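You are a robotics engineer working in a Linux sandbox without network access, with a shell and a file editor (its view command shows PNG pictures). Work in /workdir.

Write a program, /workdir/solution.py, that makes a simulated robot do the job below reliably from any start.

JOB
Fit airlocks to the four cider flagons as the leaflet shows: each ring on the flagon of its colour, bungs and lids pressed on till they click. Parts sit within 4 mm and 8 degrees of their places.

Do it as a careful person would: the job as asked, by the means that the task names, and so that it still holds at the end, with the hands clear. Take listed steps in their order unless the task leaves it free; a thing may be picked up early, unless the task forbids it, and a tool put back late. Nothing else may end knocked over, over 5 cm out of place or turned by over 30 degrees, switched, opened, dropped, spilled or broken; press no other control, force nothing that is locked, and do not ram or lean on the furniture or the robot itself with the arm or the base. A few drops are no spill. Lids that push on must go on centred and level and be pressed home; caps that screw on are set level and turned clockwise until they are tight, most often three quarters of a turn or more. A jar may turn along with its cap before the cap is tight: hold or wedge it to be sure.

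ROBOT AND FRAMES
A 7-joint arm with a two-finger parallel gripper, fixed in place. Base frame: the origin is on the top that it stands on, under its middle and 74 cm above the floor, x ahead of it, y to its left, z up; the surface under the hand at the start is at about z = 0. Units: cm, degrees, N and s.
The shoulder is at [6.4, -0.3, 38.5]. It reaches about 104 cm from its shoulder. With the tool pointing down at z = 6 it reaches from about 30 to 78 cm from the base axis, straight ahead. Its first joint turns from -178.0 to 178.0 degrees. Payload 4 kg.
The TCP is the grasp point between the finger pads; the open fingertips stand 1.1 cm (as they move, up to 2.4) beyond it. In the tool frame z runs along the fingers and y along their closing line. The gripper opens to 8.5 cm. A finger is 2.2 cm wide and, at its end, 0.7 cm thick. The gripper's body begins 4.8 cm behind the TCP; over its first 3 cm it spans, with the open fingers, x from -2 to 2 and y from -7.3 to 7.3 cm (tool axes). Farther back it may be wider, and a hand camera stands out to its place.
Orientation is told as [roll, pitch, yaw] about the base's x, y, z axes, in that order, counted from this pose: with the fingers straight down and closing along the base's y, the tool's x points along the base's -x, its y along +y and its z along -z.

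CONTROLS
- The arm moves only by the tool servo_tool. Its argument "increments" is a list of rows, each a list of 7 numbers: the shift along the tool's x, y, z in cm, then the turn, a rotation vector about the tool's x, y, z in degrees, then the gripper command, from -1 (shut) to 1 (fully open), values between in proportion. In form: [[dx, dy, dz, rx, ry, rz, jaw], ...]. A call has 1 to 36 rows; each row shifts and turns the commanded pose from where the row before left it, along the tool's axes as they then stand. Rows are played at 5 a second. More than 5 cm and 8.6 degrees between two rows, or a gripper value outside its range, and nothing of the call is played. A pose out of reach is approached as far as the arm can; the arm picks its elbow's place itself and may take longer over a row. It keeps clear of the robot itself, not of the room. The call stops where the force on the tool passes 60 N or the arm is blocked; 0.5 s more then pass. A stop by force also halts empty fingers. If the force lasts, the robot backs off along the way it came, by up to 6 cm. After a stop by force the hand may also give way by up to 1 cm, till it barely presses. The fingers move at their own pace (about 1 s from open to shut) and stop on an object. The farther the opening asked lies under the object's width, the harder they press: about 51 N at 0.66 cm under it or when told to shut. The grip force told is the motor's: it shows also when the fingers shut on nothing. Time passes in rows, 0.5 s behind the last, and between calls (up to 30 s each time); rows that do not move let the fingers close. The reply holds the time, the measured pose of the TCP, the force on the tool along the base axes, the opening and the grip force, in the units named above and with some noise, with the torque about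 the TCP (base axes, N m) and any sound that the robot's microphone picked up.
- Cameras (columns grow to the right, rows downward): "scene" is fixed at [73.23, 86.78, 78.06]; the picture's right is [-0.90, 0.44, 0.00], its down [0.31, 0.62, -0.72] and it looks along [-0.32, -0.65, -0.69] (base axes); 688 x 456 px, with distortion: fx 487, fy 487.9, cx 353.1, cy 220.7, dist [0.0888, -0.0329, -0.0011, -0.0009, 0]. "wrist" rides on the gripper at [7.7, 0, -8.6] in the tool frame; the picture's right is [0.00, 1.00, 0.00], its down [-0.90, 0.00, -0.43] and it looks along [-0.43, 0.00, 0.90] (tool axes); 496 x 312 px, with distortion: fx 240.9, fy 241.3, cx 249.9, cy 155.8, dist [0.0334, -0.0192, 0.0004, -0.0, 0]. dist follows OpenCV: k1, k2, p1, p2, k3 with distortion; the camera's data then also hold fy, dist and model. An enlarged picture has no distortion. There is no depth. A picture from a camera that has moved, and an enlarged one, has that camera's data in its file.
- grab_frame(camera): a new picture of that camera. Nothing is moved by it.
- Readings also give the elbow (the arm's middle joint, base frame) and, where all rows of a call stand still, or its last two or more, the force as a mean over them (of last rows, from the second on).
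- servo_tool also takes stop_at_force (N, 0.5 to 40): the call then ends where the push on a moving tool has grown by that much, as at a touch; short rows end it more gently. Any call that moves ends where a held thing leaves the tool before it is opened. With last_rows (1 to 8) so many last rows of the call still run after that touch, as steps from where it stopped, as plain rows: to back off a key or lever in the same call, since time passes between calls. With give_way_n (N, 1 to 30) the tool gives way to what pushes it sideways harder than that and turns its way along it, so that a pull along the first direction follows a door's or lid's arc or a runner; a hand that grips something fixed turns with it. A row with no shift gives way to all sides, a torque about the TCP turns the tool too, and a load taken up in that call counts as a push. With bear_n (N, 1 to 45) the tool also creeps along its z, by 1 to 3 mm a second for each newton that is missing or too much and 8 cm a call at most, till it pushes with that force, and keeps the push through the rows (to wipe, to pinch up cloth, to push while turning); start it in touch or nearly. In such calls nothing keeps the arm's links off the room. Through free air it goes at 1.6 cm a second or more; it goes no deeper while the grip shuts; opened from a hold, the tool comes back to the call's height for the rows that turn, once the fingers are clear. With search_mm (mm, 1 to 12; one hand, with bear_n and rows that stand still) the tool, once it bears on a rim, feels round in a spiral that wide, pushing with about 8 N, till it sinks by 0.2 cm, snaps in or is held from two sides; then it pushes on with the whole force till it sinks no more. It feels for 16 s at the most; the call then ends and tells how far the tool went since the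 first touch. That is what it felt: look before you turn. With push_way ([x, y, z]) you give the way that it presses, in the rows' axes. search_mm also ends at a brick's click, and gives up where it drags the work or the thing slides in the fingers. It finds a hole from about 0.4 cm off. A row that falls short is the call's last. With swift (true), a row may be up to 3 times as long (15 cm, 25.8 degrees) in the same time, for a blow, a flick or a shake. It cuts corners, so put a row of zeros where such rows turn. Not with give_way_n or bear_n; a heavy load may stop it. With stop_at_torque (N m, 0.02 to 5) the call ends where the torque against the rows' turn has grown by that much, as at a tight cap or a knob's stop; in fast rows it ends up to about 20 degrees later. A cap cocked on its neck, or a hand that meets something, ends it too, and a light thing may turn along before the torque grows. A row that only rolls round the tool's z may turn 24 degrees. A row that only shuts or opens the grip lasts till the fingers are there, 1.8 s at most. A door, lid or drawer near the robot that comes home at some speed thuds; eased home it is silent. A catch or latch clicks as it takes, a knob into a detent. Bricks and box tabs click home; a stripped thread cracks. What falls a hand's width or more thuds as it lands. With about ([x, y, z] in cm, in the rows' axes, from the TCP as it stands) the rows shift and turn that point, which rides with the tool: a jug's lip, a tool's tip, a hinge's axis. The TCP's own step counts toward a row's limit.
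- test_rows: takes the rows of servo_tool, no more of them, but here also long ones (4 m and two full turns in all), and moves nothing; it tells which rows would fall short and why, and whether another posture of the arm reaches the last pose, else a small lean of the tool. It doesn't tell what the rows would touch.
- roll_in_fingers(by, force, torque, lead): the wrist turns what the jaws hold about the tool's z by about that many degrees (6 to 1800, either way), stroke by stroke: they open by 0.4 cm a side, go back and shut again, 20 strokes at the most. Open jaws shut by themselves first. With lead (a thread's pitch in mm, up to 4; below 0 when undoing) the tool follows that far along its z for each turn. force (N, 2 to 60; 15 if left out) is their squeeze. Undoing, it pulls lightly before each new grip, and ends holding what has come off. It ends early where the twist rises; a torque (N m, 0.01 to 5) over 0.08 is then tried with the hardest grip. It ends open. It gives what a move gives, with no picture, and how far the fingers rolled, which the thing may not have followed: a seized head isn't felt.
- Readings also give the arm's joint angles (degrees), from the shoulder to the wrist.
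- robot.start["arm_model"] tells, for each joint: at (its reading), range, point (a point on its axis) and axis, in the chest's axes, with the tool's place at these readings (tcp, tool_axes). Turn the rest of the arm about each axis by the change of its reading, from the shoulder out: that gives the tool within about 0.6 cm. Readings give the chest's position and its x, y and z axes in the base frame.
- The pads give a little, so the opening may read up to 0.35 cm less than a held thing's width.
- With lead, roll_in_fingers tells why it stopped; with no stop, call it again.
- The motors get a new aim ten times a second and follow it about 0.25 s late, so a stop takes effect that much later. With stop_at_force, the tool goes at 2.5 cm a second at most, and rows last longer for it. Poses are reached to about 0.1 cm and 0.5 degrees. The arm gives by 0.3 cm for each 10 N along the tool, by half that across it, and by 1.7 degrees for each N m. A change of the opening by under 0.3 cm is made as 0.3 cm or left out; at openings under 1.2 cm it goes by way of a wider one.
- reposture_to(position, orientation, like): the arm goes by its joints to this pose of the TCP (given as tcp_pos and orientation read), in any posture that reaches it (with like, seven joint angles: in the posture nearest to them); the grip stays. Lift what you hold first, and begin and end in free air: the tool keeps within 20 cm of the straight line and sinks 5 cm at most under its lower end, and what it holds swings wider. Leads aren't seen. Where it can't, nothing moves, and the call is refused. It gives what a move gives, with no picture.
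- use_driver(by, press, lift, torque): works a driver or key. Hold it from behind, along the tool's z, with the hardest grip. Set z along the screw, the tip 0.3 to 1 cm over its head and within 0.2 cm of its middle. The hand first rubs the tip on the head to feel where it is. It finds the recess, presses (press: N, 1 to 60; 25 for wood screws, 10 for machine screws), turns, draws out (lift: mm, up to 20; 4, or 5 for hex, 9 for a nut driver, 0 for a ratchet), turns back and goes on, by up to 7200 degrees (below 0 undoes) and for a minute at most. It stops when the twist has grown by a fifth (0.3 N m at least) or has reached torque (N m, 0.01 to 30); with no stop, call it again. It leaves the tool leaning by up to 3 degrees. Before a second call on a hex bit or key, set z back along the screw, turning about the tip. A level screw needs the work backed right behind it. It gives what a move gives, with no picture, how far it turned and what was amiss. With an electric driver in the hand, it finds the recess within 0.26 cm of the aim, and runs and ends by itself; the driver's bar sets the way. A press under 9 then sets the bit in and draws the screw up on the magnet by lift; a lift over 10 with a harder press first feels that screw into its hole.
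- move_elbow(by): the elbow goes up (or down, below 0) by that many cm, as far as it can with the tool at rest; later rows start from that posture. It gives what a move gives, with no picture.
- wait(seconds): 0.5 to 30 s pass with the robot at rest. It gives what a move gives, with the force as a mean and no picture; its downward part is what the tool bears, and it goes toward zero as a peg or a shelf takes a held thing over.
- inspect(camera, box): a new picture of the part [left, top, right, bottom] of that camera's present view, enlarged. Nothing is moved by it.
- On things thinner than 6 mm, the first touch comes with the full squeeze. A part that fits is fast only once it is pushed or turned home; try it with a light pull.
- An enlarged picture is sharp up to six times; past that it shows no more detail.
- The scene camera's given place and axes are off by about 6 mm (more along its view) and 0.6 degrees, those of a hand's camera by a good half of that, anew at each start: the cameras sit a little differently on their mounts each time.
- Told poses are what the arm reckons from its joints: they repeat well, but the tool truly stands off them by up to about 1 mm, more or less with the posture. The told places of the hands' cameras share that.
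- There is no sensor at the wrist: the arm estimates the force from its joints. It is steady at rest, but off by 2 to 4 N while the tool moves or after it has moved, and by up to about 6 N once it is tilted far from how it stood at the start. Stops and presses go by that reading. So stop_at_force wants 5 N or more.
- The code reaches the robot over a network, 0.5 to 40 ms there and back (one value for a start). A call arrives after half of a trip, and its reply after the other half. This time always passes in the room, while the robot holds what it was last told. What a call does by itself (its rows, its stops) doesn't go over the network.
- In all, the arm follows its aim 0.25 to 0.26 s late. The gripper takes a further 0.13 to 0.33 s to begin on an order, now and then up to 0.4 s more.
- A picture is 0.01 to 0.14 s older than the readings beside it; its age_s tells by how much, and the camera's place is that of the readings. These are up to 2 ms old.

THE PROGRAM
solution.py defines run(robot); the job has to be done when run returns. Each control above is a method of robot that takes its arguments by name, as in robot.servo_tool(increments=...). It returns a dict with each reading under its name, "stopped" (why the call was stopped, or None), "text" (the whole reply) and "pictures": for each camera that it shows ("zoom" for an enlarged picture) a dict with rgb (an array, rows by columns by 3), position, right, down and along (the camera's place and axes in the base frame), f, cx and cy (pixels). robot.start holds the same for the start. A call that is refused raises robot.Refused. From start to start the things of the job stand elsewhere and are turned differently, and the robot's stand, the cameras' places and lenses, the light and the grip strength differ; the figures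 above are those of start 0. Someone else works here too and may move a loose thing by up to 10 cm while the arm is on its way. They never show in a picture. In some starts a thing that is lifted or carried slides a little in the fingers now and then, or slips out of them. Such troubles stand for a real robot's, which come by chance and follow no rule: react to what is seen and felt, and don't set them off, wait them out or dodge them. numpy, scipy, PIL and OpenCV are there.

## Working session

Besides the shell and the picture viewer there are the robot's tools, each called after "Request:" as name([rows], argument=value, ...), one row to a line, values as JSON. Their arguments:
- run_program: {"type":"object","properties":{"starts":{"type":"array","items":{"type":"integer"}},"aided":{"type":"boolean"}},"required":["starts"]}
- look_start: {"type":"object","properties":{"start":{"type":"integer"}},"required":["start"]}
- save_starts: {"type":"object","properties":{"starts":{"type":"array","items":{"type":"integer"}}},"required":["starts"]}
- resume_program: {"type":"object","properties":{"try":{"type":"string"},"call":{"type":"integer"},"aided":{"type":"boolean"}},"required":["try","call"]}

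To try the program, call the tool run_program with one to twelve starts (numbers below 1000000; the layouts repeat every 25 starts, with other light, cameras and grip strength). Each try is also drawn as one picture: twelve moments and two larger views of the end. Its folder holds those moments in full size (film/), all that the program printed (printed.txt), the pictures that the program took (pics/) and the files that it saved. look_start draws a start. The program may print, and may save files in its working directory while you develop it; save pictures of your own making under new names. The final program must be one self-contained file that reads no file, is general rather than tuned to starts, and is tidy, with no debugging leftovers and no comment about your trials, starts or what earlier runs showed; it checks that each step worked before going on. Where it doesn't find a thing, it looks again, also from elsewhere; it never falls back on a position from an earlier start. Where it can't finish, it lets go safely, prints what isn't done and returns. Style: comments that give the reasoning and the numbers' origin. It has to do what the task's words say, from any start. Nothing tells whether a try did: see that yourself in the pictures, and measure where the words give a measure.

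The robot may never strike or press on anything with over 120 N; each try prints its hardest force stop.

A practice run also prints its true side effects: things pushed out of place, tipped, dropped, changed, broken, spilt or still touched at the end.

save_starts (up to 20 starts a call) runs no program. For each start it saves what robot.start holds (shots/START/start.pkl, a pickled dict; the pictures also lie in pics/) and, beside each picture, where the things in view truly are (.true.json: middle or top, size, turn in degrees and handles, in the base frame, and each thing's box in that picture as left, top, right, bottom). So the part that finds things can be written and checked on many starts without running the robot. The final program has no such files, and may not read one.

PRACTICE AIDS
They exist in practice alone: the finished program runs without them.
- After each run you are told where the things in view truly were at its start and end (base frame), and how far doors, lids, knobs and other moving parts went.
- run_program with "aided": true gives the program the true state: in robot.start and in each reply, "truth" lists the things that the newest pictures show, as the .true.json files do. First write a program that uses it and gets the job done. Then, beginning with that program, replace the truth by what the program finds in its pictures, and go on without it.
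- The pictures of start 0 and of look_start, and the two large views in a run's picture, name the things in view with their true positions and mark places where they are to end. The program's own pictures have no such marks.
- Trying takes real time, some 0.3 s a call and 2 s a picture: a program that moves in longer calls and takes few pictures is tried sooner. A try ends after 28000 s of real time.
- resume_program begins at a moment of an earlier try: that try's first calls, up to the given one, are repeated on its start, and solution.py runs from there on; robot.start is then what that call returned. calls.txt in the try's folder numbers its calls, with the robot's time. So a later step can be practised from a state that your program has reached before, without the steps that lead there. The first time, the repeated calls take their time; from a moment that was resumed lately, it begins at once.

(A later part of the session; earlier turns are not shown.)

```bash
cd /workdir && cat src/7_job.py | tail -n +301
```

```text
            raise Trouble(f"there is no place to put the {self.held} down")
        arm.travel(reach.pos + reach.back, reach.axes, bench.airspace())
        self.see_held()
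        reach = best_reach(self.held, berth, bench.obstacles(), self.now, spins=[reach.spin]) or reach
        arm.settle(reach.pos + reach.back, reach.axes, 0.2)
        arm.follow([(reach.pos + 0.8 * UP, reach.axes), (reach.pos - 0.1 * UP, reach.axes)], step=0.3, stop_at_force=7)
        note('put down',berth.origin,berth.tilt,arm.pos-reach.pos)
        part = self.let_go(reach.opening, reach.pos + reach.back)
        bench.loose.append(part.laid(berth.ground * [1, 1, 0], berth.axis))

    def lower_anyhow(self):
        """Lowers the held part over a free place, fingers down, till it or they touch the bench, and lets go."""
        arm = self.arm
        for place, yaw in product(self.bench.free_places(), range(0, 360, 45)):
            axes, high, low = tool_axes(yaw, 0), place + 20 * UP, place + (fingertip(arm.width) + 0.2) * UP
            if reachable(posture(np.array([high, low]), np.array([axes, axes]))).all():
                arm.travel(high, axes, self.bench.airspace())
                arm.line(low, step=0.4, stop_at_force=7)
                part = self.let_go(arm.width + 2, high)
                self.bench.loose.append(part.laid(part.ground * [1, 1, 0], part.axis))
                return

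    def empty_hand(self):
        """Puts down what is still in the fingers after a trouble: in a planned pose if it can, else as it comes."""
        for way in (lambda: self.put_down(self.berths(self.held)), self.lower_anyhow):
            if self.arm.load is not None:
                with suppress(*self.mishaps):
                    way()
        if self.arm.load is None:
            self.held = None

    def move(self, part):
        """Takes a loose part to a free place on the bench; tells whether there was a way to."""
        berths = self.berths(part)
        _, held, reach = best_grasp(part, holds(part) + makeshift_holds(part), self.bench.obstacles(part), self.now,
                                    lambda hold: self.best_berth(hold, berths)[0])
        note('move',part,part.middle,part.tilt,_)
        if held is not None:
            self.pick(part, held, reach)
            self.put_down(berths)
        return held is not None

    # ----- Setting on -----

    def look_at_flagon(self, flagon, reach):
        """Carries the part to where the camera shows the flagon's mouth beside it, and measures both.

        With the hand turned as it will be, the errors of the arm and the camera are the same for both, and drop out.
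        """
        arm = self.arm
        mouth = next((p for p in flagon.fitted[::-1] if p.shape in (CUP, BUNG)), Part(NECK, "", flagon.place, UP))
        rim = mouth.origin + circles([(2, mouth.shape.height)], 12)
        aside, airspace = unit(np.cross(reach.axes[:, 1], UP)), self.bench.airspace()
        for shift, lift in product((4, 6, 8, -5, -8), (-1.5, 1.5)):
            pos = reach.pos + reach.back + shift * aside + lift * UP
            others = self.bench.fixtures(flagon) + self.held.carried(pos, reach.axes).body
            if (reachable(posture(pos, reach.axes)) and airspace.clearance(pos, reach.axes, arm.width, arm.load) > 1.5
                    and not hidden(self.eyes.imagine(pos, reach.axes, arm.width), rim, others).any()):
                arm.travel(pos, reach.axes, airspace, self.low_ways(flagon, pos, reach.axes))
                seen, share = measure(mouth, self.eyes.close(rim, 1.2), others, np.eye(3), mouth.middle,
                                      (0.6, 0.6, 0.01, 0.01, 0.01), mouth.shape.mouth)
                note('target',shift,lift,seen.origin-mouth.origin,share,data=(mouth,seen))
                if share > 0.5:
                    mouth.origin, flagon.place = seen.origin, seen.origin * [1, 1, 0]
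                break
        arm.travel(reach.pos + reach.back - 2 * UP, reach.axes, airspace)
        self.see_held()

    def set_on(self, flagon):
        """Lowers the held part onto a flagon by feel, and lets go of it once it is in."""
        arm, shape = self.arm, self.held.shape
        depth = shape.entry - shape.release
        slack = 0.33 if shape in (BELL, LID) else 0.7  # short of the release by more than this, it isn't in

        def short():
            return self.held.carried(arm.pos, arm.axes).origin[2] - shape.release

        for attempt in range(4):
            reach = self.reach_flagon(self.held, flagon)
            if reach is not None:
                self.look_at_flagon(flagon, reach)
                reach = self.reach_flagon(self.held, flagon, [reach.spin])
            if reach is None:
                continue
            arm.settle(reach.pos + (depth + 0.7) * UP, reach.axes, 0.13)
            arm.line(reach.pos - (0 if shape is BELL else 0.25) * UP, step=0.2, stop_at_force=8)
            note('down',arm.reply['stopped'] and 'stop',arm.pos-reach.pos,arm.force,arm.width,arm.clicks)
            if 0.4 < short() < depth + 0.3 and (shape in (BUNG, CUP) or attempt and shape is not BELL):
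                arm.feel_down(12)  # a plug and a stem rub in their holes; from about 16 N the part slides in the grip
                note('feel',arm.pos-reach.pos,arm.force,text=arm.reply['text'])
                self.see_held(core(flagon))
            elif shape is LID and 0.12 < short() < slack:  # with one side caught on the rim, it turns between the pads
                self.see_held()
            if short() < slack and (shape is not LID or self.held.carried(arm.pos, arm.axes).tilt < 4):
                return self.let_go(reach.opening, reach.pos + reach.back + 2 * UP)
            arm.line(reach.pos + reach.back)
        raise Trouble(f"the {self.held} doesn't go on")

    def press(self, part, flagon):
        """Presses a bung or a lid with the fingertips until it clicks."""
        arm, opening = self.arm, 1.3
        # Both tips come down side by side on its top; where the arm can't stand upright, on their leading corners.
        for slant in (0, -10, 10, -20, 20, -30, 30):
            axes = tool_axes(0, slant)
            tips = (part.shape.height + 1.1 * abs(axes[0, 2])) * UP + np.sign(slant) * np.array([0.8, 0, 0])
            held = replace(part, origin=np.zeros(3), axis=UP, span=2 * part.shape.radius)
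            held = held.held(tips - fingertip(opening) * axes[:, 2], axes)
            reach = best_reach(held, part.moved(part.origin, UP), self.bench.obstacles(part, flagon), self.now, rise=3)
            if reach:
                break
        else:
            raise Trouble(f"the fingers can't get onto the {part}")
        arm.grip(opening)
        arm.travel(reach.pos + reach.back, reach.axes, self.bench.airspace() + part.body)
        arm.settle(reach.pos + 0.7 * UP, reach.axes, 0.15)
        rest, clicks = arm.force[2], arm.clicks
        arm.line(reach.pos - 1.5 * UP, step=0.2, stop_at_force=8)
        # The arm gives by 0.3 cm for each 10 N, so the push grows by 7 N a step. Push fits take 45 N at the most.
        for _ in range(18):
            if arm.clicks > clicks or arm.force[2] - rest > 51 or arm.pos[2] < reach.pos[2] - 1.6:
                break
            arm.line(arm.aim[0] - 0.2 * UP)
        note('press',slant,arm.pos-reach.pos,arm.force[2]-rest,arm.clicks-clicks,'top',arm.pos[2]-fingertip(arm.width),arm.reply['stopped'])
        arm.line(reach.pos + 7 * UP)
        arm.grip(6)

    def see_fitted(self, part, flagon):
        """The part as it sits on a flagon, seen from here or else from other sides; None if it isn't there."""
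        shape, home = part.shape, part.moved(flagon.place + part.shape.seat * UP, UP)
        edges = shape.mouth if shape is BELL else shape
        others = core(flagon) if shape in (RING, CUP) else None
        top = flagon.place + max(shape.entry, shape.seat + shape.height) * UP
        share, best = 0.0, None
        for lean, rises in ((None, [0]), (15, [0, 0.8, 1.6, 2.4]), (35, [0, 0.8, 1.6, 2.4])):
            if lean and not self.eyes.go_and_face(top, 19, self.bench, lean):
                continue
            view = self.eyes.close(home.balls[:, :3], 1.6 + max(rises) / 2)
            for rise in rises:
                seen = home.moved(home.origin + rise * UP)
                for ways, spread in (([0, 1, 2], (0.7, 0.7, 0.4, 0.01, 0.01)), ([0, 2, 1], (0.2, 0.2, 0.2, 2.9, 2.9))):
                    seen, found = measure(seen, view, others, np.eye(3)[ways], seen.middle, spread, edges)
                share, best = max((share, best), (found - 0.04 * rise, seen), key=lambda b: b[0])
            note('fitted',part,*([best.origin-home.origin,best.axis] if best else []),share,data=(home,best or home))
            if share > 0.68 and sits(best, flagon, 0.45):
                break
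        return best if share > 0.6 else None  # a part that is there gets 0.7 or more, a flagon without it up to 0.55

    # ----- The steps -----

    def finish(self, part, flagon, clicks):
        """Checks a part that was left on a flagon, presses it home if it is one that clicks, and tells if it is done.

        clicks is how many had been heard before it went on.
        """
        shape, seen, presses = part.shape, self.see_fitted(part, flagon), 0
        while shape in (BUNG, LID) and self.arm.clicks == clicks and presses < 3:
            if not (seen and sits(seen, flagon, 0.6 * (shape.entry - shape.seat))):
                break
            self.press(seen, flagon)
            seen, presses = self.see_fitted(part, flagon), presses + 1
        if shape in (BUNG, LID):  # one that sits well and stays silent under three full presses has clicked before
            home = self.arm.clicks > clicks or presses == 3 and seen and sits(seen, flagon, 0.25)
        else:
            home = seen and sits(seen, flagon, 0.45)
        if home and takes(flagon, part):
            flagon.fitted.append(part.moved(flagon.place + shape.seat * UP, UP))
            self.bench.felt, self.arm.wary = Obstacles(), False
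            return True
        if seen:  # to be taken off and set on anew
            self.bench.loose.append(replace(seen, score=1.0, detail=2 * ENLARGED, certain=True))
        return False

    def fit_one(self, parts):
        """Takes one of the parts to a flagon, or else does what brings that nearer."""
        bench = self.bench
        # A part that lies needs the most room round the flagon, so it goes first.
        parts = sorted(parts, key=lambda p: (p.tries, p.upright, -p.score))
        for part in parts:
            _, held, reach = self.direct(part)
            note('plan',part,part.middle,part.tilt,part.score,_)
            if held is not None:
                flagon = self.best_flagon(held, part)[1]
                self.pick(part, held, reach)
                clicks = self.arm.clicks
                if not self.finish(self.set_on(flagon), flagon, clicks):
                    raise Trouble(f"the {part} isn't home")
                return
        # No one grasp will do: the part goes to a free place first, or else a neighbour that is in the way.
        near = sorted(((min(np.linalg.norm(other.middle - part.middle) for part in parts), other)
                       for other in bench.loose if other not in parts), key=lambda n: n[0])
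        for part in parts + [other for distance, other in near if distance < 11]:
            if not part.certain:
                return self.examine(part)
            if self.move(part):
                return None
        bench.felt = Obstacles()
        for part in parts:
            part.certain, part.detail, part.tries = False, 0.0, part.tries + 1
        raise Trouble(f"the fingers can't get at the {parts[0]}")

    def fell_on(self, part, flagons):
        """Whether a part that went missing turns up on one of these flagons; if it can stay there, it is finished."""
        for flagon in flagons:
            if len(flagon.fitted) == PARTS.index(part.shape):
                self.finish(part, flagon, self.arm.clicks)
                askew = any(p.certain and sits(p, flagon, 3) for p in self.bench.loose)
                if askew or len(flagon.fitted) > PARTS.index(part.shape):
                    return True
        return False

    def step(self, shape):
        """One step of the leaflet, on all the flagons that are ready for it."""
        idle, lost = 0, None  # goes since a part was last fitted, and the part that was held at a trouble
        while idle < 20 and self.held is None:
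            waiting = [f for f in self.bench.flagons if len(f.fitted) == PARTS.index(shape)]
            if not waiting:
                return
            colours = [f.colour for f in waiting] if shape is RING else shape.colours
            try:
                if lost:
                    part, lost = lost, None
                    self.fell_on(part, [f for f in waiting if np.hypot(*(f.place - self.missed)[:2]) < 7])
                elif parts := self.search(colours, len(waiting)):
                    self.fit_one(parts)
                elif not self.fell_on(Part(shape, colours[0], np.zeros(3), UP), waiting):
                    print(f"No {shape.name} for the {waiting[0].colour} flagon is to be found.")
                    return
            except self.mishaps as trouble:
                print(f"Trying again: {trouble}.")
                note('TROUBLE',trouble,self.arm.pos,text=self.arm.reply['text'])
                self.missed, lost = self.arm.pos, self.held
                self.empty_hand()
            idle = 0 if any(len(f.fitted) > PARTS.index(shape) for f in waiting) else idle + 1

    def stand_clear(self):
        """Leaves the hand empty and high over the bench."""
        self.empty_hand()
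        pos, axes = tool_pose(self.arm.raised(self.arm.pos, self.arm.axes, 36))
        with suppress(*self.mishaps):
            self.arm.travel(pos, axes, self.bench.airspace())


def run(robot):
    """Does the leaflet's steps in their order, and prints what is left undone, if anything."""
    fitter = Fitter(robot)
    try:
        fitter.find_rig()
        fitter.survey()
    except fitter.mishaps as trouble:
        print(f"Not done: no airlock is fitted, as {trouble}.")
        return
    for shape in PARTS:
        fitter.step(shape)
    fitter.stand_clear()
    for flagon in fitter.bench.flagons:
        if len(flagon.fitted) < len(PARTS):
            print(f"Not done on the {flagon.colour} flagon:", ", ".join(s.name for s in PARTS[len(flagon.fitted):]))
```

```bash
cd /workdir && cat src/1_shapes.py src/6_plan.py
```

```text
# ---------------------------------------------------------------------------------------------------------
# The things. All measures come from pictures of the hand's camera, taken from several sides.
# ---------------------------------------------------------------------------------------------------------

@dataclass(frozen=True, eq=False)
class Shape:
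    """A round thing, with z counted along its axis from its foot."""
    name: str
    radius: float
    height: float
    rims: tuple  # sharp circular edges: (radius, z)
    walls: tuple = ()  # cylinders whose flanks show: (radius, from z, to z); the fingers take the first
    opaque: tuple = ()  # what hides edges: (inner radius, outer radius, from z, to z)
    colours: tuple = ()  # those that it comes in
    marks: tuple = ()  # circles that show its colour from above: (radius, z)
    fallen_marks: tuple = ()  # the same for when it lies and for when it is upside down, if those are others
    badge: tuple = ()  # circles through a pattern by its top, where the outline doesn't tell top from foot
    plainness: float = 0.8  # the score that its edges usually get
    tilts: tuple = (0, 90, 180)  # the angles from upright at which it can rest on the bench
    reach: float = 0.0  # the z down to which the fingers may go without being in the way when it is fitted
    squeeze: float = 0.55  # this far under its width the fingers press with 25 N: firm, and no harm to thin plastic
    entry: float = 0.0  # the height over the bench at which its foot meets what takes it
    release: float = 0.0  # ... at which it is let go
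    seat: float = 0.0  # ... and at which it is home

    @property
    def mouth(self):
        """Only the edges of its top."""
        return replace(self, rims=tuple(rim for rim in self.rims if rim[1] > self.height - 0.3), walls=())


RING_COLOURS = ("red", "blue", "yellow", "green")
RING = Shape("ring", 2.7, 1.2, rims=((2.7, 1.15), (2.7, 0.04), (2.06, 1.05), (2.06, 0.16)),
             walls=((2.7, 0, 1.2),), opaque=((2.06, 2.7, 0, 1.2),), colours=RING_COLOURS, marks=((2.4, 0.9),),
             tilts=(0, 90),  # it is the same either way up
             reach=0.25, entry=12.7, release=10.45, seat=10.45)
BUNG = Shape("bung", 1.8, 2.9, rims=((1.8, 2.87), (1.8, 1.76), (0.73, 2.9), (0.52, 2.7), (1.27, 0.05)),
             walls=((1.8, 1.75, 2.9), (1.36, 0.3, 1.75)), opaque=((0.74, 1.8, 1.75, 2.9), (0.52, 1.3, 0, 2.7)),
             colours=("orange",), marks=((1.25, 2.7),),
             tilts=(0, 71, 180),  # on its side it rests on its collar and its plug
             reach=1.95, squeeze=0.8, entry=12.7, release=11.1, seat=10.97)
CUP = Shape("cup", 1.7, 7.8, rims=((1.7, 7.78), (1.43, 7.7), (1.7, 2.68), (0.54, 6.26), (0.45, 0.05)),
            walls=((1.7, 2.7, 7.8), (0.5, 0.1, 2.7)),
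            opaque=((-1, 1.7, 2.7, 3.0), (1.43, 1.7, 2.7, 7.7), (-1, 0.47, 0.05, 6.2)),
            colours=("clear",), marks=((0.1, 1.3), (1.2, 3.5), (1.2, 5.3), (1.2, 7.2)), plainness=0.65,
            reach=4.6, entry=13.87, release=11.2, seat=11.2)
BELL = Shape("bell", 1.065, 3.3, rims=((1.065, 3.17), (1.065, 0.02), (0.88, 0), (0.76, 0.12)),
             walls=((1.065, 0, 3.3),), opaque=((-1, 1.065, 0.12, 3.17), (0.88, 1.065, 0, 3.17)), colours=("white",),
             marks=((0.55, 3.3),), fallen_marks=(((0.4, 0.9), (0.4, 2.4)), ((0.95, 0),)),
             badge=((1.065, 2.92), (1.065, 2.975), (1.065, 3.03)),  # a dark seam
             plainness=0.7, reach=1.95, entry=19.0, release=17.25, seat=14.65)
LID = Shape("lid", 2.055, 1.3, rims=((1.93, 1.3), (2.055, 1.18), (2.055, 0.06), (1.9, 0)),
            walls=((2.055, 0, 1.3),), opaque=((-1, 2.055, 0, 1.18), (-1, 1.93, 0, 1.3)),
            colours=("dark",), marks=((1.5, 0.9),),
            badge=((0.82, 1.3), (0.9, 1.3), (0.98, 1.3)),  # six light dots
            reach=0.25, entry=19.0, release=18.4, seat=18.25)
PARTS = (RING, BUNG, CUP, BELL, LID)  # in the leaflet's order

NECK_TOP = 12.7
NECK = Shape("neck", 1.9, NECK_TOP, rims=((1.88, NECK_TOP), (1.55, NECK_TOP), (1.39, NECK_TOP - 0.17)),
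             opaque=((1.5, 1.88, 10, NECK_TOP - 0.1),))
FLAGON_RADIUS, FLAGON_PITCH = 4.3, 9.5
BAND = (3.9, 7.65)  # a circle just inside the coloured band: its radius and height
TRAY = np.array([19.7, 5.25, 3.65])  # half its length, half its width, and its height
TRAY_FOOT = np.array([19.7, 5.6, 1.1])
BLOCK_TOP = 3.05
BLOCK = [(x, y, BLOCK_TOP) for x, y in ((-5.95, -5.95), (5.95, -5.95), (5.95, 5.95), (-5.95, 5.95))]
LEAFLET = [(-21, 0, 0.1), (21, 0, 0.1), (21, -15.1, 26.3), (-21, -15.1, 26.3)]  # it faces +y and leans back by 30


# ---------------------------------------------------------------------------------------------------------
# Grasps. The fingers close across a part's wall, so a grasp is told by one angle: the slant of the fingers
# against the part's axis. The same slant has to suit both where the part lies and where it goes.
# ---------------------------------------------------------------------------------------------------------

OVER_ALL = CUP.height + 2.0  # over this height the fingers and their load meet no loose part
SPINS = np.arange(0, 360, 7.5)


@dataclass
class Reach:
    """A pose of the tool at a part, and the straight way by which the hand comes and goes."""
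    cost: float
    pos: np.ndarray
    axes: np.ndarray
    back: np.ndarray  # from pos to the other end of that way
    opening: float
    spin: float


def holds(part):
    """The ways to hold a part: each the part as it would sit in the tool frame, and a cost."""
    shape, found = part.shape, []
    radius, low, high = shape.walls[0]
    for slant, aside in product(np.arange(-180, 180, 7.5), (0, -0.5, 0.5)):
        tilt, sine = abs(abs(slant) - part.tilt), np.sin(np.radians(slant))
        if tilt > 65 or aside * sine > 0.01:
            continue
        # The pads are 2.2 wide: a slanted one is set back till its leading corner is where a straight one ends,
        # and reaches 0.85 past the part's axis. Where room is short, they may hold it up to 0.5 off their middle.
        z = shape.reach + 1.1 * abs(sine) if abs(slant) <= 90 else min(high - 0.25, low + 3) - 1.1 * abs(sine)
        axes = tool_axes(0, slant)
        pos = np.array([0.85 * sine + aside, 0, z]) - fingertip(2 * radius) * axes[:, 2]
        held = replace(part.moved(np.zeros(3), UP), span=2 * radius).held(pos, axes)
        x, _, z = (held.origin + np.arange(low + 0.05, high - 0.1, 0.05)[:, None] * held.axis).T
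        touch = 0.05 * ((np.abs(x) < 1.1) & (z < fingertip(held.span))).sum()  # the length of wall between the pads
        # Upright is best. With a slant above 0 the camera hangs low and sees the work flatly.
        cost = (slant / 30) ** 2 + (tilt / 30) ** 2 + max(slant, 0) / 25 + 0.02 * abs(slant) + 3 * abs(aside)
        if touch > 0.37:
            found.append((held, cost + 6 * max(0.8 - touch, 0)))
    return found


def makeshift_holds(part):
    """Holds that only serve to lift a lying part out of a tight spot: end to end, or a cup by its stem."""
    found = []
    for side, depth in product((1, -1), (0.6, 0.15)) if abs(part.axis[2]) < 0.5 else ():
        if part.shape is CUP:
            span, axis, z = 2 * CUP.walls[1][0], np.array([side, 0.0, 0.0]), 1.2
        else:
            span, axis, z = part.shape.height, np.array([0.0, side, 0.0]), part.shape.height / 2
        origin = (fingertip(span) - depth) * UP - z * axis
        found.append((replace(part, origin=origin, axis=axis, span=span), 16 - 3 * depth))
    return found


def tool_poses(held, part, spins):
    """The poses of the tool that bring a held part to the pose of `part`, for each spin about its axis."""
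    side = unit(np.cross([0.0, 1.0, 0.0] if abs(held.axis[1]) < 0.7 else UP, held.axis))
    axes = part.frame @ turn("z", spins) @ np.array([side, np.cross(held.axis, side), held.axis])
    return part.origin - axes @ held.origin, axes


def lowest_tip(pos, axes, opening):
    """The height of the fingertips' lowest corner."""
    corners = np.column_stack(grid([-1.1, 1.1], [-opening / 2 - 0.7, opening / 2 + 0.7], [fingertip(opening)]))
    return pos[..., 2] + (axes[..., 2, :] @ corners.T).min(-1)


def best_reach(held, part, obstacles, now, rise=None, spins=SPINS):
    """The best way to bring the hand to a part, or a held part to its place; None if there is none.

    The way leads straight up by `rise` if that is given, and up off the flagon for a part that sits on one; else
    up or back along the fingers, over all parts.
    """
    width, shape = held.span, part.shape
    # The place of a part on a flagon has to be free. A loose part is where it is, and may lean on other things.
    overlap = 0.4 if rise else 1.2
    if not rise and part.middle[2] > OVER_ALL:
        rise = max(shape.entry - part.ground[2], 0) + 4.5
    pos, axes = tool_poses(held, part, spins)
    q = posture(pos, axes)
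    fit = reachable(q) & (lowest_tip(pos, axes, width) > 0.12) & (lowest_tip(pos, axes, width + 1.2) > 0.12)
    pos, axes, q, spins = pos[fit], axes[fit], q[fit], np.array(spins)[fit]
    if not len(pos):
        return None
    # Near or past a straight wrist, or near a joint's end, small corrections need large turns of the joints.
    ease = (0.002 * np.abs(q - now).sum(1) + 0.06 * np.clip(20 - q[:, 5], 0, 30)
            + 0.05 * np.maximum(12 - np.minimum(q - JOINT_LOW, JOINT_HIGH - q)[:, [0, 1, 3, 4, 5, 6]].min(1), 0))
    ease += part.tries * (1 + np.sin(np.radians(3 * spins + 137 * part.tries))) / 2  # each new try from another side
    ways = [np.tile(UP, (len(pos), 1))] + ([] if rise else [-axes[..., 2]])
    best = None
    for way in ways:
        climb = rise or np.maximum(OVER_ALL - np.minimum(lowest_tip(pos, axes, width), part.ground[2]), 4.5)
        back = way * (climb / np.maximum(way[:, 2], 0.35))[:, None]
        shifts = back[:, None] * np.linspace(0, 1, 8)[:, None] ** 1.5
        stops, turns = pos[:, None] + shifts, np.repeat(axes[:, None], 8, 1)
        # A part may stand as close to other things as it likes, so long as it doesn't get closer on its way.
        room = obstacles.near(part.middle, 20).distance(part.balls[:, :3] + shifts[:, :, None]).min(-1) - 0.5
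        usable = ((room > np.minimum(room[:, :1] - 0.15, 0.4)).all(1) & (room[:, 0] > -overlap) & (way[:, 2] > 0.35)
                  & reachable(posture(stops, turns)).all(1))
        for spare in (2.0, 1.3, 0.8):
            least = ease + 1.5 * (2.0 - spare) + 0.2 * (1 - way[:, 2])
            left = np.flatnonzero(usable & (least < (best.cost if best else np.inf)))
            if len(left):
                gap = obstacles.clearance(stops[left], turns[left], width + spare).min(1)
                tightness = 2.5 * np.maximum(1.3 - gap, 0) + 12 * np.maximum(0.5 - gap, 0)
                cost = np.where(gap > 0.1, least[left] + tightness, np.inf)
                if cost.min() < (best.cost if best else np.inf):
                    i = left[cost.argmin()]
                    best = Reach(cost.min(), pos[i], axes[i], back[i], width + spare, spins[i])
    return best


def best_grasp(part, choice, obstacles, now, onward):
    """The cost, the hold and the reach that are best for a part; onward(hold) is the cost of going on, or inf."""
    best = (np.inf, None, None)
    for held, cost in sorted(choice, key=lambda hold: hold[1]):
        if cost >= best[0]:
            break
        reach = best_reach(held, part, obstacles, now)
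        if reach and cost + reach.cost < best[0]:
            best = min(best, (cost + reach.cost + onward(held), held, reach), key=lambda b: b[0])
    return best
```

```bash
cd /workdir && cat src/2_arm.py
```

```text
# ---------------------------------------------------------------------------------------------------------
# The arm: reach, bulk and motion
# ---------------------------------------------------------------------------------------------------------

# From the robot's arm_model with all joints at zero; the links' 1 cm side steps are left out.
SHOULDER = np.array([6.0, 0.0, 38.5])
UPPER_ARM, FOREARM, WRIST_TO_TCP = 42.08, 31.43, 30.95
# The joints' ranges less a reserve, which covers those side steps and the last corrections.
JOINT_LOW = np.array([-165, -120, -1, 14, -91, -110, -163])
JOINT_HIGH = np.array([165, 120, 1, 140, 91, 110, 163])
ARM_REACH = 104
FULL_OPENING = 8.5


def posture(pos, axes):
    """Joint angles, with the elbow up and the wrist not flipped, for one or many poses of the tool."""
    wrist = pos - WRIST_TO_TCP * axes[..., 2] - SHOULDER
    reach = np.linalg.norm(wrist, axis=-1)
    bend = np.arccos(np.clip((reach ** 2 - UPPER_ARM ** 2 - FOREARM ** 2) / (2 * UPPER_ARM * FOREARM), -1, 1))
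    lean = np.arccos(wrist[..., 2] / reach) - np.arctan2(FOREARM * np.sin(bend), UPPER_ARM + FOREARM * np.cos(bend))
    q1, q2, q4 = np.degrees([np.arctan2(wrist[..., 1], wrist[..., 0]), lean, bend])
    m = np.swapaxes(turn("z", q1) @ turn("y", q2 + q4), -1, -2) @ axes @ turn("z", 180)
    side = np.where(m[..., 0, 2] < 0, -1, 1)
    q5 = -np.degrees(np.arctan2(side * m[..., 1, 2], side * m[..., 0, 2]))
    q6 = side * np.degrees(np.arccos(np.clip(m[..., 2, 2], -1, 1)))
    q7 = -np.degrees(np.arctan2(side * m[..., 2, 1], -side * m[..., 2, 0]))
    return np.stack([q1, q2, 0 * q1, q4, q5, q6, q7], -1)


def reachable(q):
    """Which postures keep all joints within their ranges."""
    return ((q > JOINT_LOW) & (q < JOINT_HIGH)).all(-1)


def tool_pose(q):
    """The inverse of posture()."""
    upper = turn("z", q[..., 0]) @ turn("y", q[..., 1])
    fore = upper @ turn("y", q[..., 3])
    axes = fore @ turn("z", -q[..., 4]) @ turn("y", q[..., 5]) @ turn("z", 180 - q[..., 6])
    return SHOULDER + UPPER_ARM * upper[..., 2] + FOREARM * fore[..., 2] + WRIST_TO_TCP * axes[..., 2], axes


def fingertip(opening):
    """How far the tips stand beyond the TCP: the fingers swing on 5.75 cm links, from 1.1 (open) to 2.4."""
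    return 1.1 + np.sqrt(5.75 ** 2 - (opening / 2 - 0.55) ** 2) - 4.4


def finger_balls(opening):
    """Balls (x, y, z, radius) that fill both fingers with their links, in the tool frame."""
    tip, y = fingertip(opening), opening / 2
    balls = [(x, y + r, tip - back, r) for x in (-0.8, 0, 0.8)
             for back, r in ((0.3, 0.36), (0.9, 0.4), (1.6, 0.5), (2.4, 0.6), (3.2, 0.65))]
    knuckle = np.array([y + 2.6, tip - 5.1])
    crank = np.array([5.5 + opening / 12, -6.4 - opening / 3.7])
    joint, hub = np.array([y + 0.9, tip - 4.3]), np.array([1.3, -7.7])
    for a, b in ((knuckle, crank), (joint, hub), (joint, knuckle)):
        balls += [(x, *(a + (b - a) * t), 0.9) for x in (-1.2, 1.2) for t in (0, 0.33, 0.67, 1)]
    balls = np.array(balls)
    return np.vstack([balls, balls * [1, -1, 1, 1]])


# The rest of the hand as measured in the scene camera, with 0.5 cm to spare: the palm and the wrist, the camera
# on its bracket, the wide module behind it, and the box on the other side.
HAND_BALLS = np.array(
    [(0, y, -8.3, 2.7) for y in (-2, 0, 2)] + [(0, 0, z, 4.7) for z in (-12, -15, -18, -21, -24)]
    + [(0, 0, -30, 7.0), (8.2, 0, -9.7, 2.7), (5.3, 0, -11, 1.6)]
    + [(5.6, y, -15.7, 2.9) for y in (-2.7, 0, 2.7)] + [(-4.9, 0, z, 2.5) for z in (-9.1, -10.8)])


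class Obstacles:
    """Upright cylinders (x, y, radius, bottom, top) and boxes (middle, axes, half sizes)."""

    def __init__(self, cylinders=(), boxes=()):
        self.cylinders, self.boxes = list(cylinders), list(boxes)

    def __add__(self, other):
        return Obstacles(self.cylinders + other.cylinders, self.boxes + other.boxes)

    def grown(self, by):
        """The same, larger on all sides."""
        return Obstacles([np.add(c, [0, 0, by, -by, by]) for c in self.cylinders],
                         [(middle, axes, half + by) for middle, axes, half in self.boxes])

    def distances(self, points):
        """From each point to each obstacle; below 0 inside one."""
        x, y, radius, bottom, top = np.reshape(self.cylinders, (-1, 5)).T
        side = np.hypot(points[..., :1] - x, points[..., 1:2] - y) - radius
        end = np.abs(points[..., 2:] - (top + bottom) / 2) - (top - bottom) / 2
        found = [np.where((side > 0) & (end > 0), np.hypot(side, end), np.maximum(side, end))]
        for middle, axes, half in self.boxes:
            over = np.abs((points - middle) @ axes) - half
            found.append((np.linalg.norm(np.maximum(over, 0), axis=-1) + np.minimum(over.max(-1), 0))[..., None])
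        return np.concatenate(found, -1)

    def distance(self, points):
        """From each point to the nearest obstacle."""
        return self.distances(points).min(-1, initial=99.0)

    def near(self, points, reach):
        """Those that come within reach of the points."""
        close = self.distances(points.reshape(-1, 3)).min(0) < reach
        return Obstacles(compress(self.cylinders, close), compress(self.boxes, close[len(self.cylinders):]))

    def hide(self, eye, points):
        """Which of the points are hidden from the eye."""
        middle = points.mean(0)
        steps = np.arange(0.6, min(36, np.linalg.norm(eye - middle) - 3), 0.9)[:, None]
        sight = middle + unit(eye - middle) * np.r_[[[0]], steps]
        about = self.near(sight, np.linalg.norm(points - middle, axis=1).max() + 1)
        return (about.distance(points[:, None] + unit(eye - points)[:, None] * steps) < 0).any(-1)

    def clearance(self, pos, axes, opening, load=None):
        """The gap round the hand, its load (balls in the tool frame) and the forearm, for one or many poses.

        The bench counts for the hand's body only: how low the fingers go is the business of the grasp.
        """
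        fingers = finger_balls(opening)
        balls = np.vstack([HAND_BALLS, fingers] if load is None else [HAND_BALLS, fingers, load])
        middles = pos[..., None, :] + balls[:, :3] @ np.swapaxes(axes, -1, -2)
        body, count = middles[..., :len(HAND_BALLS), :], len(HAND_BALLS)
        gap = (np.minimum(self.distance(body), body[..., 2]) - HAND_BALLS[:, 3]).min(-1)
        small = self.near(pos, 17).distance(middles[..., count:, :]) - balls[count:, 3]
        gap = np.minimum(gap, small.min(-1))
        q = posture(pos, axes)
        back = -(turn("z", q[..., 0]) @ turn("y", q[..., 1] + q[..., 3]))[..., None, :, 2]
        forearm = (pos - WRIST_TO_TCP * axes[..., 2])[..., None, :] + back * np.arange(6.0, 32, 6)[:, None]
        return np.minimum(gap, (self.distance(forearm) - 6.0).min(-1))


# The robot's own stand, measured in the scene camera: the pedestal, the arm's column, the mast and the plate.
STAND = Obstacles([(0, 0, 9.8, 0, 6), (6, 0, 5.0, 9, 44), (-5.4, 17, 3.5, 9, 150), (-5.4, 17, 5.5, 9, 11.5)],
                  [(np.array([0.5, 3.2, 7.8]), np.eye(3), np.array([10.7, 18.0, 2.0]))])


class Arm:
    """Moves the robot, and keeps its last readings."""

    def __init__(self, robot):
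        self.robot = robot
        self.opening = FULL_OPENING  # as last asked for
        self.load = None  # balls round what is held, in the tool frame
        self.clicks = 0
        self.wary = False  # whether the hand has met something where the air seemed free
        self.read(robot.start)
        self.aim = (self.pos, self.axes)  # the commanded pose, from which the next row starts

    def read(self, reply):
        """Takes in the readings of a reply, and counts the clicks that were heard."""
        self.reply = reply
        self.pos = np.array(reply["tcp_pos"], float)
        self.axes = Rotation.from_euler("xyz", reply["orientation"], degrees=True).as_matrix() @ TOOL_DOWN
        self.width = float(reply["grip_width"])
        self.force = np.array(reply["ft_force"], float)
        self.clicks += any(line.startswith("heard") and ("snap" in line or "click" in line)
                           for line in reply.get("text", "").splitlines())
        return reply

    @property
    def grips(self):
        """Whether something keeps the fingers from the opening that they were asked for."""
        return self.width > self.opening + 0.12 and self.reply["finger_force"] > 3

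    def follow(self, poses, step=3.0, rest=2, **options):
        """Goes through the poses in straight lines and rests; returns why the robot stopped, if it did."""
        rows, (pos, axes) = [], self.aim
        for goal, goal_axes in poses:  # a row may shift by 5 cm and turn by 8.6 degrees, and a call may have 36
            by = Rotation.from_matrix(axes.T @ goal_axes).as_rotvec(degrees=True)
            count = int(np.ceil(max(np.linalg.norm(goal - pos) / step, np.linalg.norm(by) / 8, 0.1)))
            for _ in range(count):
                rows.append([*(axes.T @ (goal - pos) / count), *(by / count)])
                axes = axes @ rotation(by / count)
            pos = goal
        rows = [[*map(float, row), 2 * self.opening / FULL_OPENING - 1] for row in rows + [[0] * 6] * rest]
        for first in range(0, len(rows), 36):
            if self.read(self.robot.servo_tool(increments=rows[first:first + 36], **options))["stopped"]:
                break
        self.aim = (self.pos, self.axes) if self.reply["stopped"] or "bear_n" in options else (pos, axes)
        if self.load is not None and not self.grips:
            self.load = None
            raise Trouble("the part has left the fingers")
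        return self.reply["stopped"]

    def line(self, pos, axes=None, **options):
        """Goes straight to one pose."""
        return self.follow([(pos, self.aim[1] if axes is None else axes)], **options)

    def off(self, pos, axes):
        """How far the tool is from a pose, with a turn counted by what it does 6 cm from the TCP."""
        return np.linalg.norm(self.pos - pos) + 6 * Rotation.from_matrix(self.axes.T @ axes).magnitude()

    def settle(self, pos, axes, within):
        """Goes to a pose in free air, and makes up for what the joints' friction leaves of the way."""
        self.line(pos, axes)
        for _ in range(2):
            if self.off(pos, axes) > within:
                self.aim = (self.pos, self.axes)
                self.line(pos, axes)

    def grip(self, opening):
        """Opens or shuts the fingers, and gives them the time that it takes."""
        self.opening, self.load = float(np.clip(opening, 0, FULL_OPENING)), None
        self.follow([], rest=6)

    def feel_down(self, force):
        """Bears down on what is under the load, feels round for its hole, and pushes it in with that force."""
        self.follow([], bear_n=force, search_mm=3, push_way=(-UP @ self.axes).tolist())

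    @staticmethod
    def raised(pos, axes, height):
        """The posture for this pose lifted to a height, and drawn in or out as far as the reach asks."""
        out = unit((pos - SHOULDER) * [1, 1, 0])
        shifts = np.array(sorted(np.arange(-24.0, 25, 2), key=abs))
        q = posture(pos + UP * max(height - pos[2], 0) + shifts[:, None] * out, axes + np.zeros((len(shifts), 3, 3)))
        start = posture(pos, axes)
        q[np.abs(q[:, 6] - start[6]) > 70, 4:] = start[4:]  # rather than flip over, the wrist stays as it is
        return q[np.argmax(reachable(q))]

    def route(self, pos, axes, obstacles, detours=(), spare=3.0):
        """Poses from here to there that keep clear with that much to spare, or None.

        The way is straight in the joints' angles, which keeps every joint off its ends. It leads by the first of
        the detours (lists of postures) that is clear; else directly, or over what is in the way, higher and higher.
        """
        opening = max(self.width, self.opening)
        ends = obstacles.clearance(np.array([self.pos, pos]), np.array([self.axes, axes]), opening, self.load)
        ups = [self.raised(self.pos, self.axes, z) for z in range(16, 47, 6)]
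        downs = [self.raised(pos, axes, z) for z in range(16, 47, 6)]
        overs = [ups[:i + 1] + downs[i::-1] for i in range(len(ups))]
        for between in (*detours, [], *overs):
            stations = [posture(self.pos, self.axes), *between, posture(pos, axes)]
            way, heights = [stations[0]], [self.pos[2]]
            for a, b in zip(stations, stations[1:]):
                count = int(np.ceil(np.abs((b - a) * [1, 1, 1, 1, 0.4, 0.5, 0.35]).max() / 2.2 - 1e-3))
                way += list(np.linspace(a, b, count + 1)[1:])
                heights += list(np.linspace(heights[-1], tool_pose(b)[0][2], count + 1)[1:])
            places, turns = tool_pose(np.array(way))
            # Such a way hangs between its stations. That is made up for, as far as the joints' reserve allows.
            places[:, 2] += np.clip(heights - places[:, 2], 0, 4)
            # Near its ends, only as much room is asked for as the ends themselves have.
            away = np.linalg.norm(places[:, None] - [self.pos, pos], axis=-1)
            need = np.minimum((ends - 0.15 + 0.017 * spare ** 2 * away).min(1), spare)
            if (obstacles.clearance(places, turns, opening, self.load) >= need).all():
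                return list(zip(places[1:], turns[1:])) + [(pos, axes)]
        return None

    def fly(self, pos, axes, obstacles, detours=()):
        """Follows a clear way to a pose, and tells whether there was one.

        The arm cuts corners the more the faster it goes, so it takes a narrow way slowly. Once it has met
        something, it feels its way; 15 N is well over what the force reading drifts by.
        """
        for spare, step in ((3.0, 4.5), (1.0, 1.2)):
            poses = self.route(pos, axes, obstacles, detours, spare)
            if poses:
                note('narrow',pos) if spare < 2 else 0
                care = {"stop_at_force": 15} if self.wary else {}
                self.wary |= bool(self.follow(poses, step=step, rest=3, **care))
                return True
        return False

    def travel(self, pos, axes, obstacles, detours=()):
        """Goes to a pose in free air and comes to rest there; if that fails, it tries anew from high up."""
        for attempt in range(3):
            if attempt:
                self.straighten(obstacles)
            if not self.fly(pos, axes, obstacles, () if attempt else detours):
                if attempt:
                    raise Trouble("there is no clear way for the hand")
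            elif not self.reply["stopped"] and self.off(pos, axes) > 0.5:
                self.aim = (self.pos, self.axes)
                self.fly(pos, axes, obstacles)
            if self.off(pos, axes) < 1.0:
                return
        raise Trouble("the arm doesn't reach its pose")

    def straighten(self, obstacles):
        """Rises over everything and takes the posture that the planning counts on."""
        pos, axes = tool_pose(self.raised(self.pos, self.axes, 42))
        if np.linalg.norm(pos - self.pos) > 0.5 and not self.fly(pos, axes, obstacles):
            self.line(pos, axes, step=0.5, stop_at_force=10)
        now = np.degrees(np.arctan2(self.pos[1], self.pos[0] - SHOULDER[0]))
        for bearing, yaw in product((now, now / 2, 0), (180, 120, 240)):  # away from the mast, if need be
            pos, axes = turn("z", bearing) @ [42.0, 0, 0] + [SHOULDER[0], 0, 42], tool_axes(bearing + yaw, 0)
            angles = Rotation.from_matrix(axes @ TOOL_DOWN).as_euler("xyz", degrees=True)
            with suppress(self.robot.Refused):
                self.read(self.robot.reposture_to(position=pos.tolist(), orientation=angles.tolist(),
                                                  like=posture(pos, axes).tolist()))
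                self.aim = (self.pos, self.axes)
                return
        raise Trouble("the arm can't change its posture")
```

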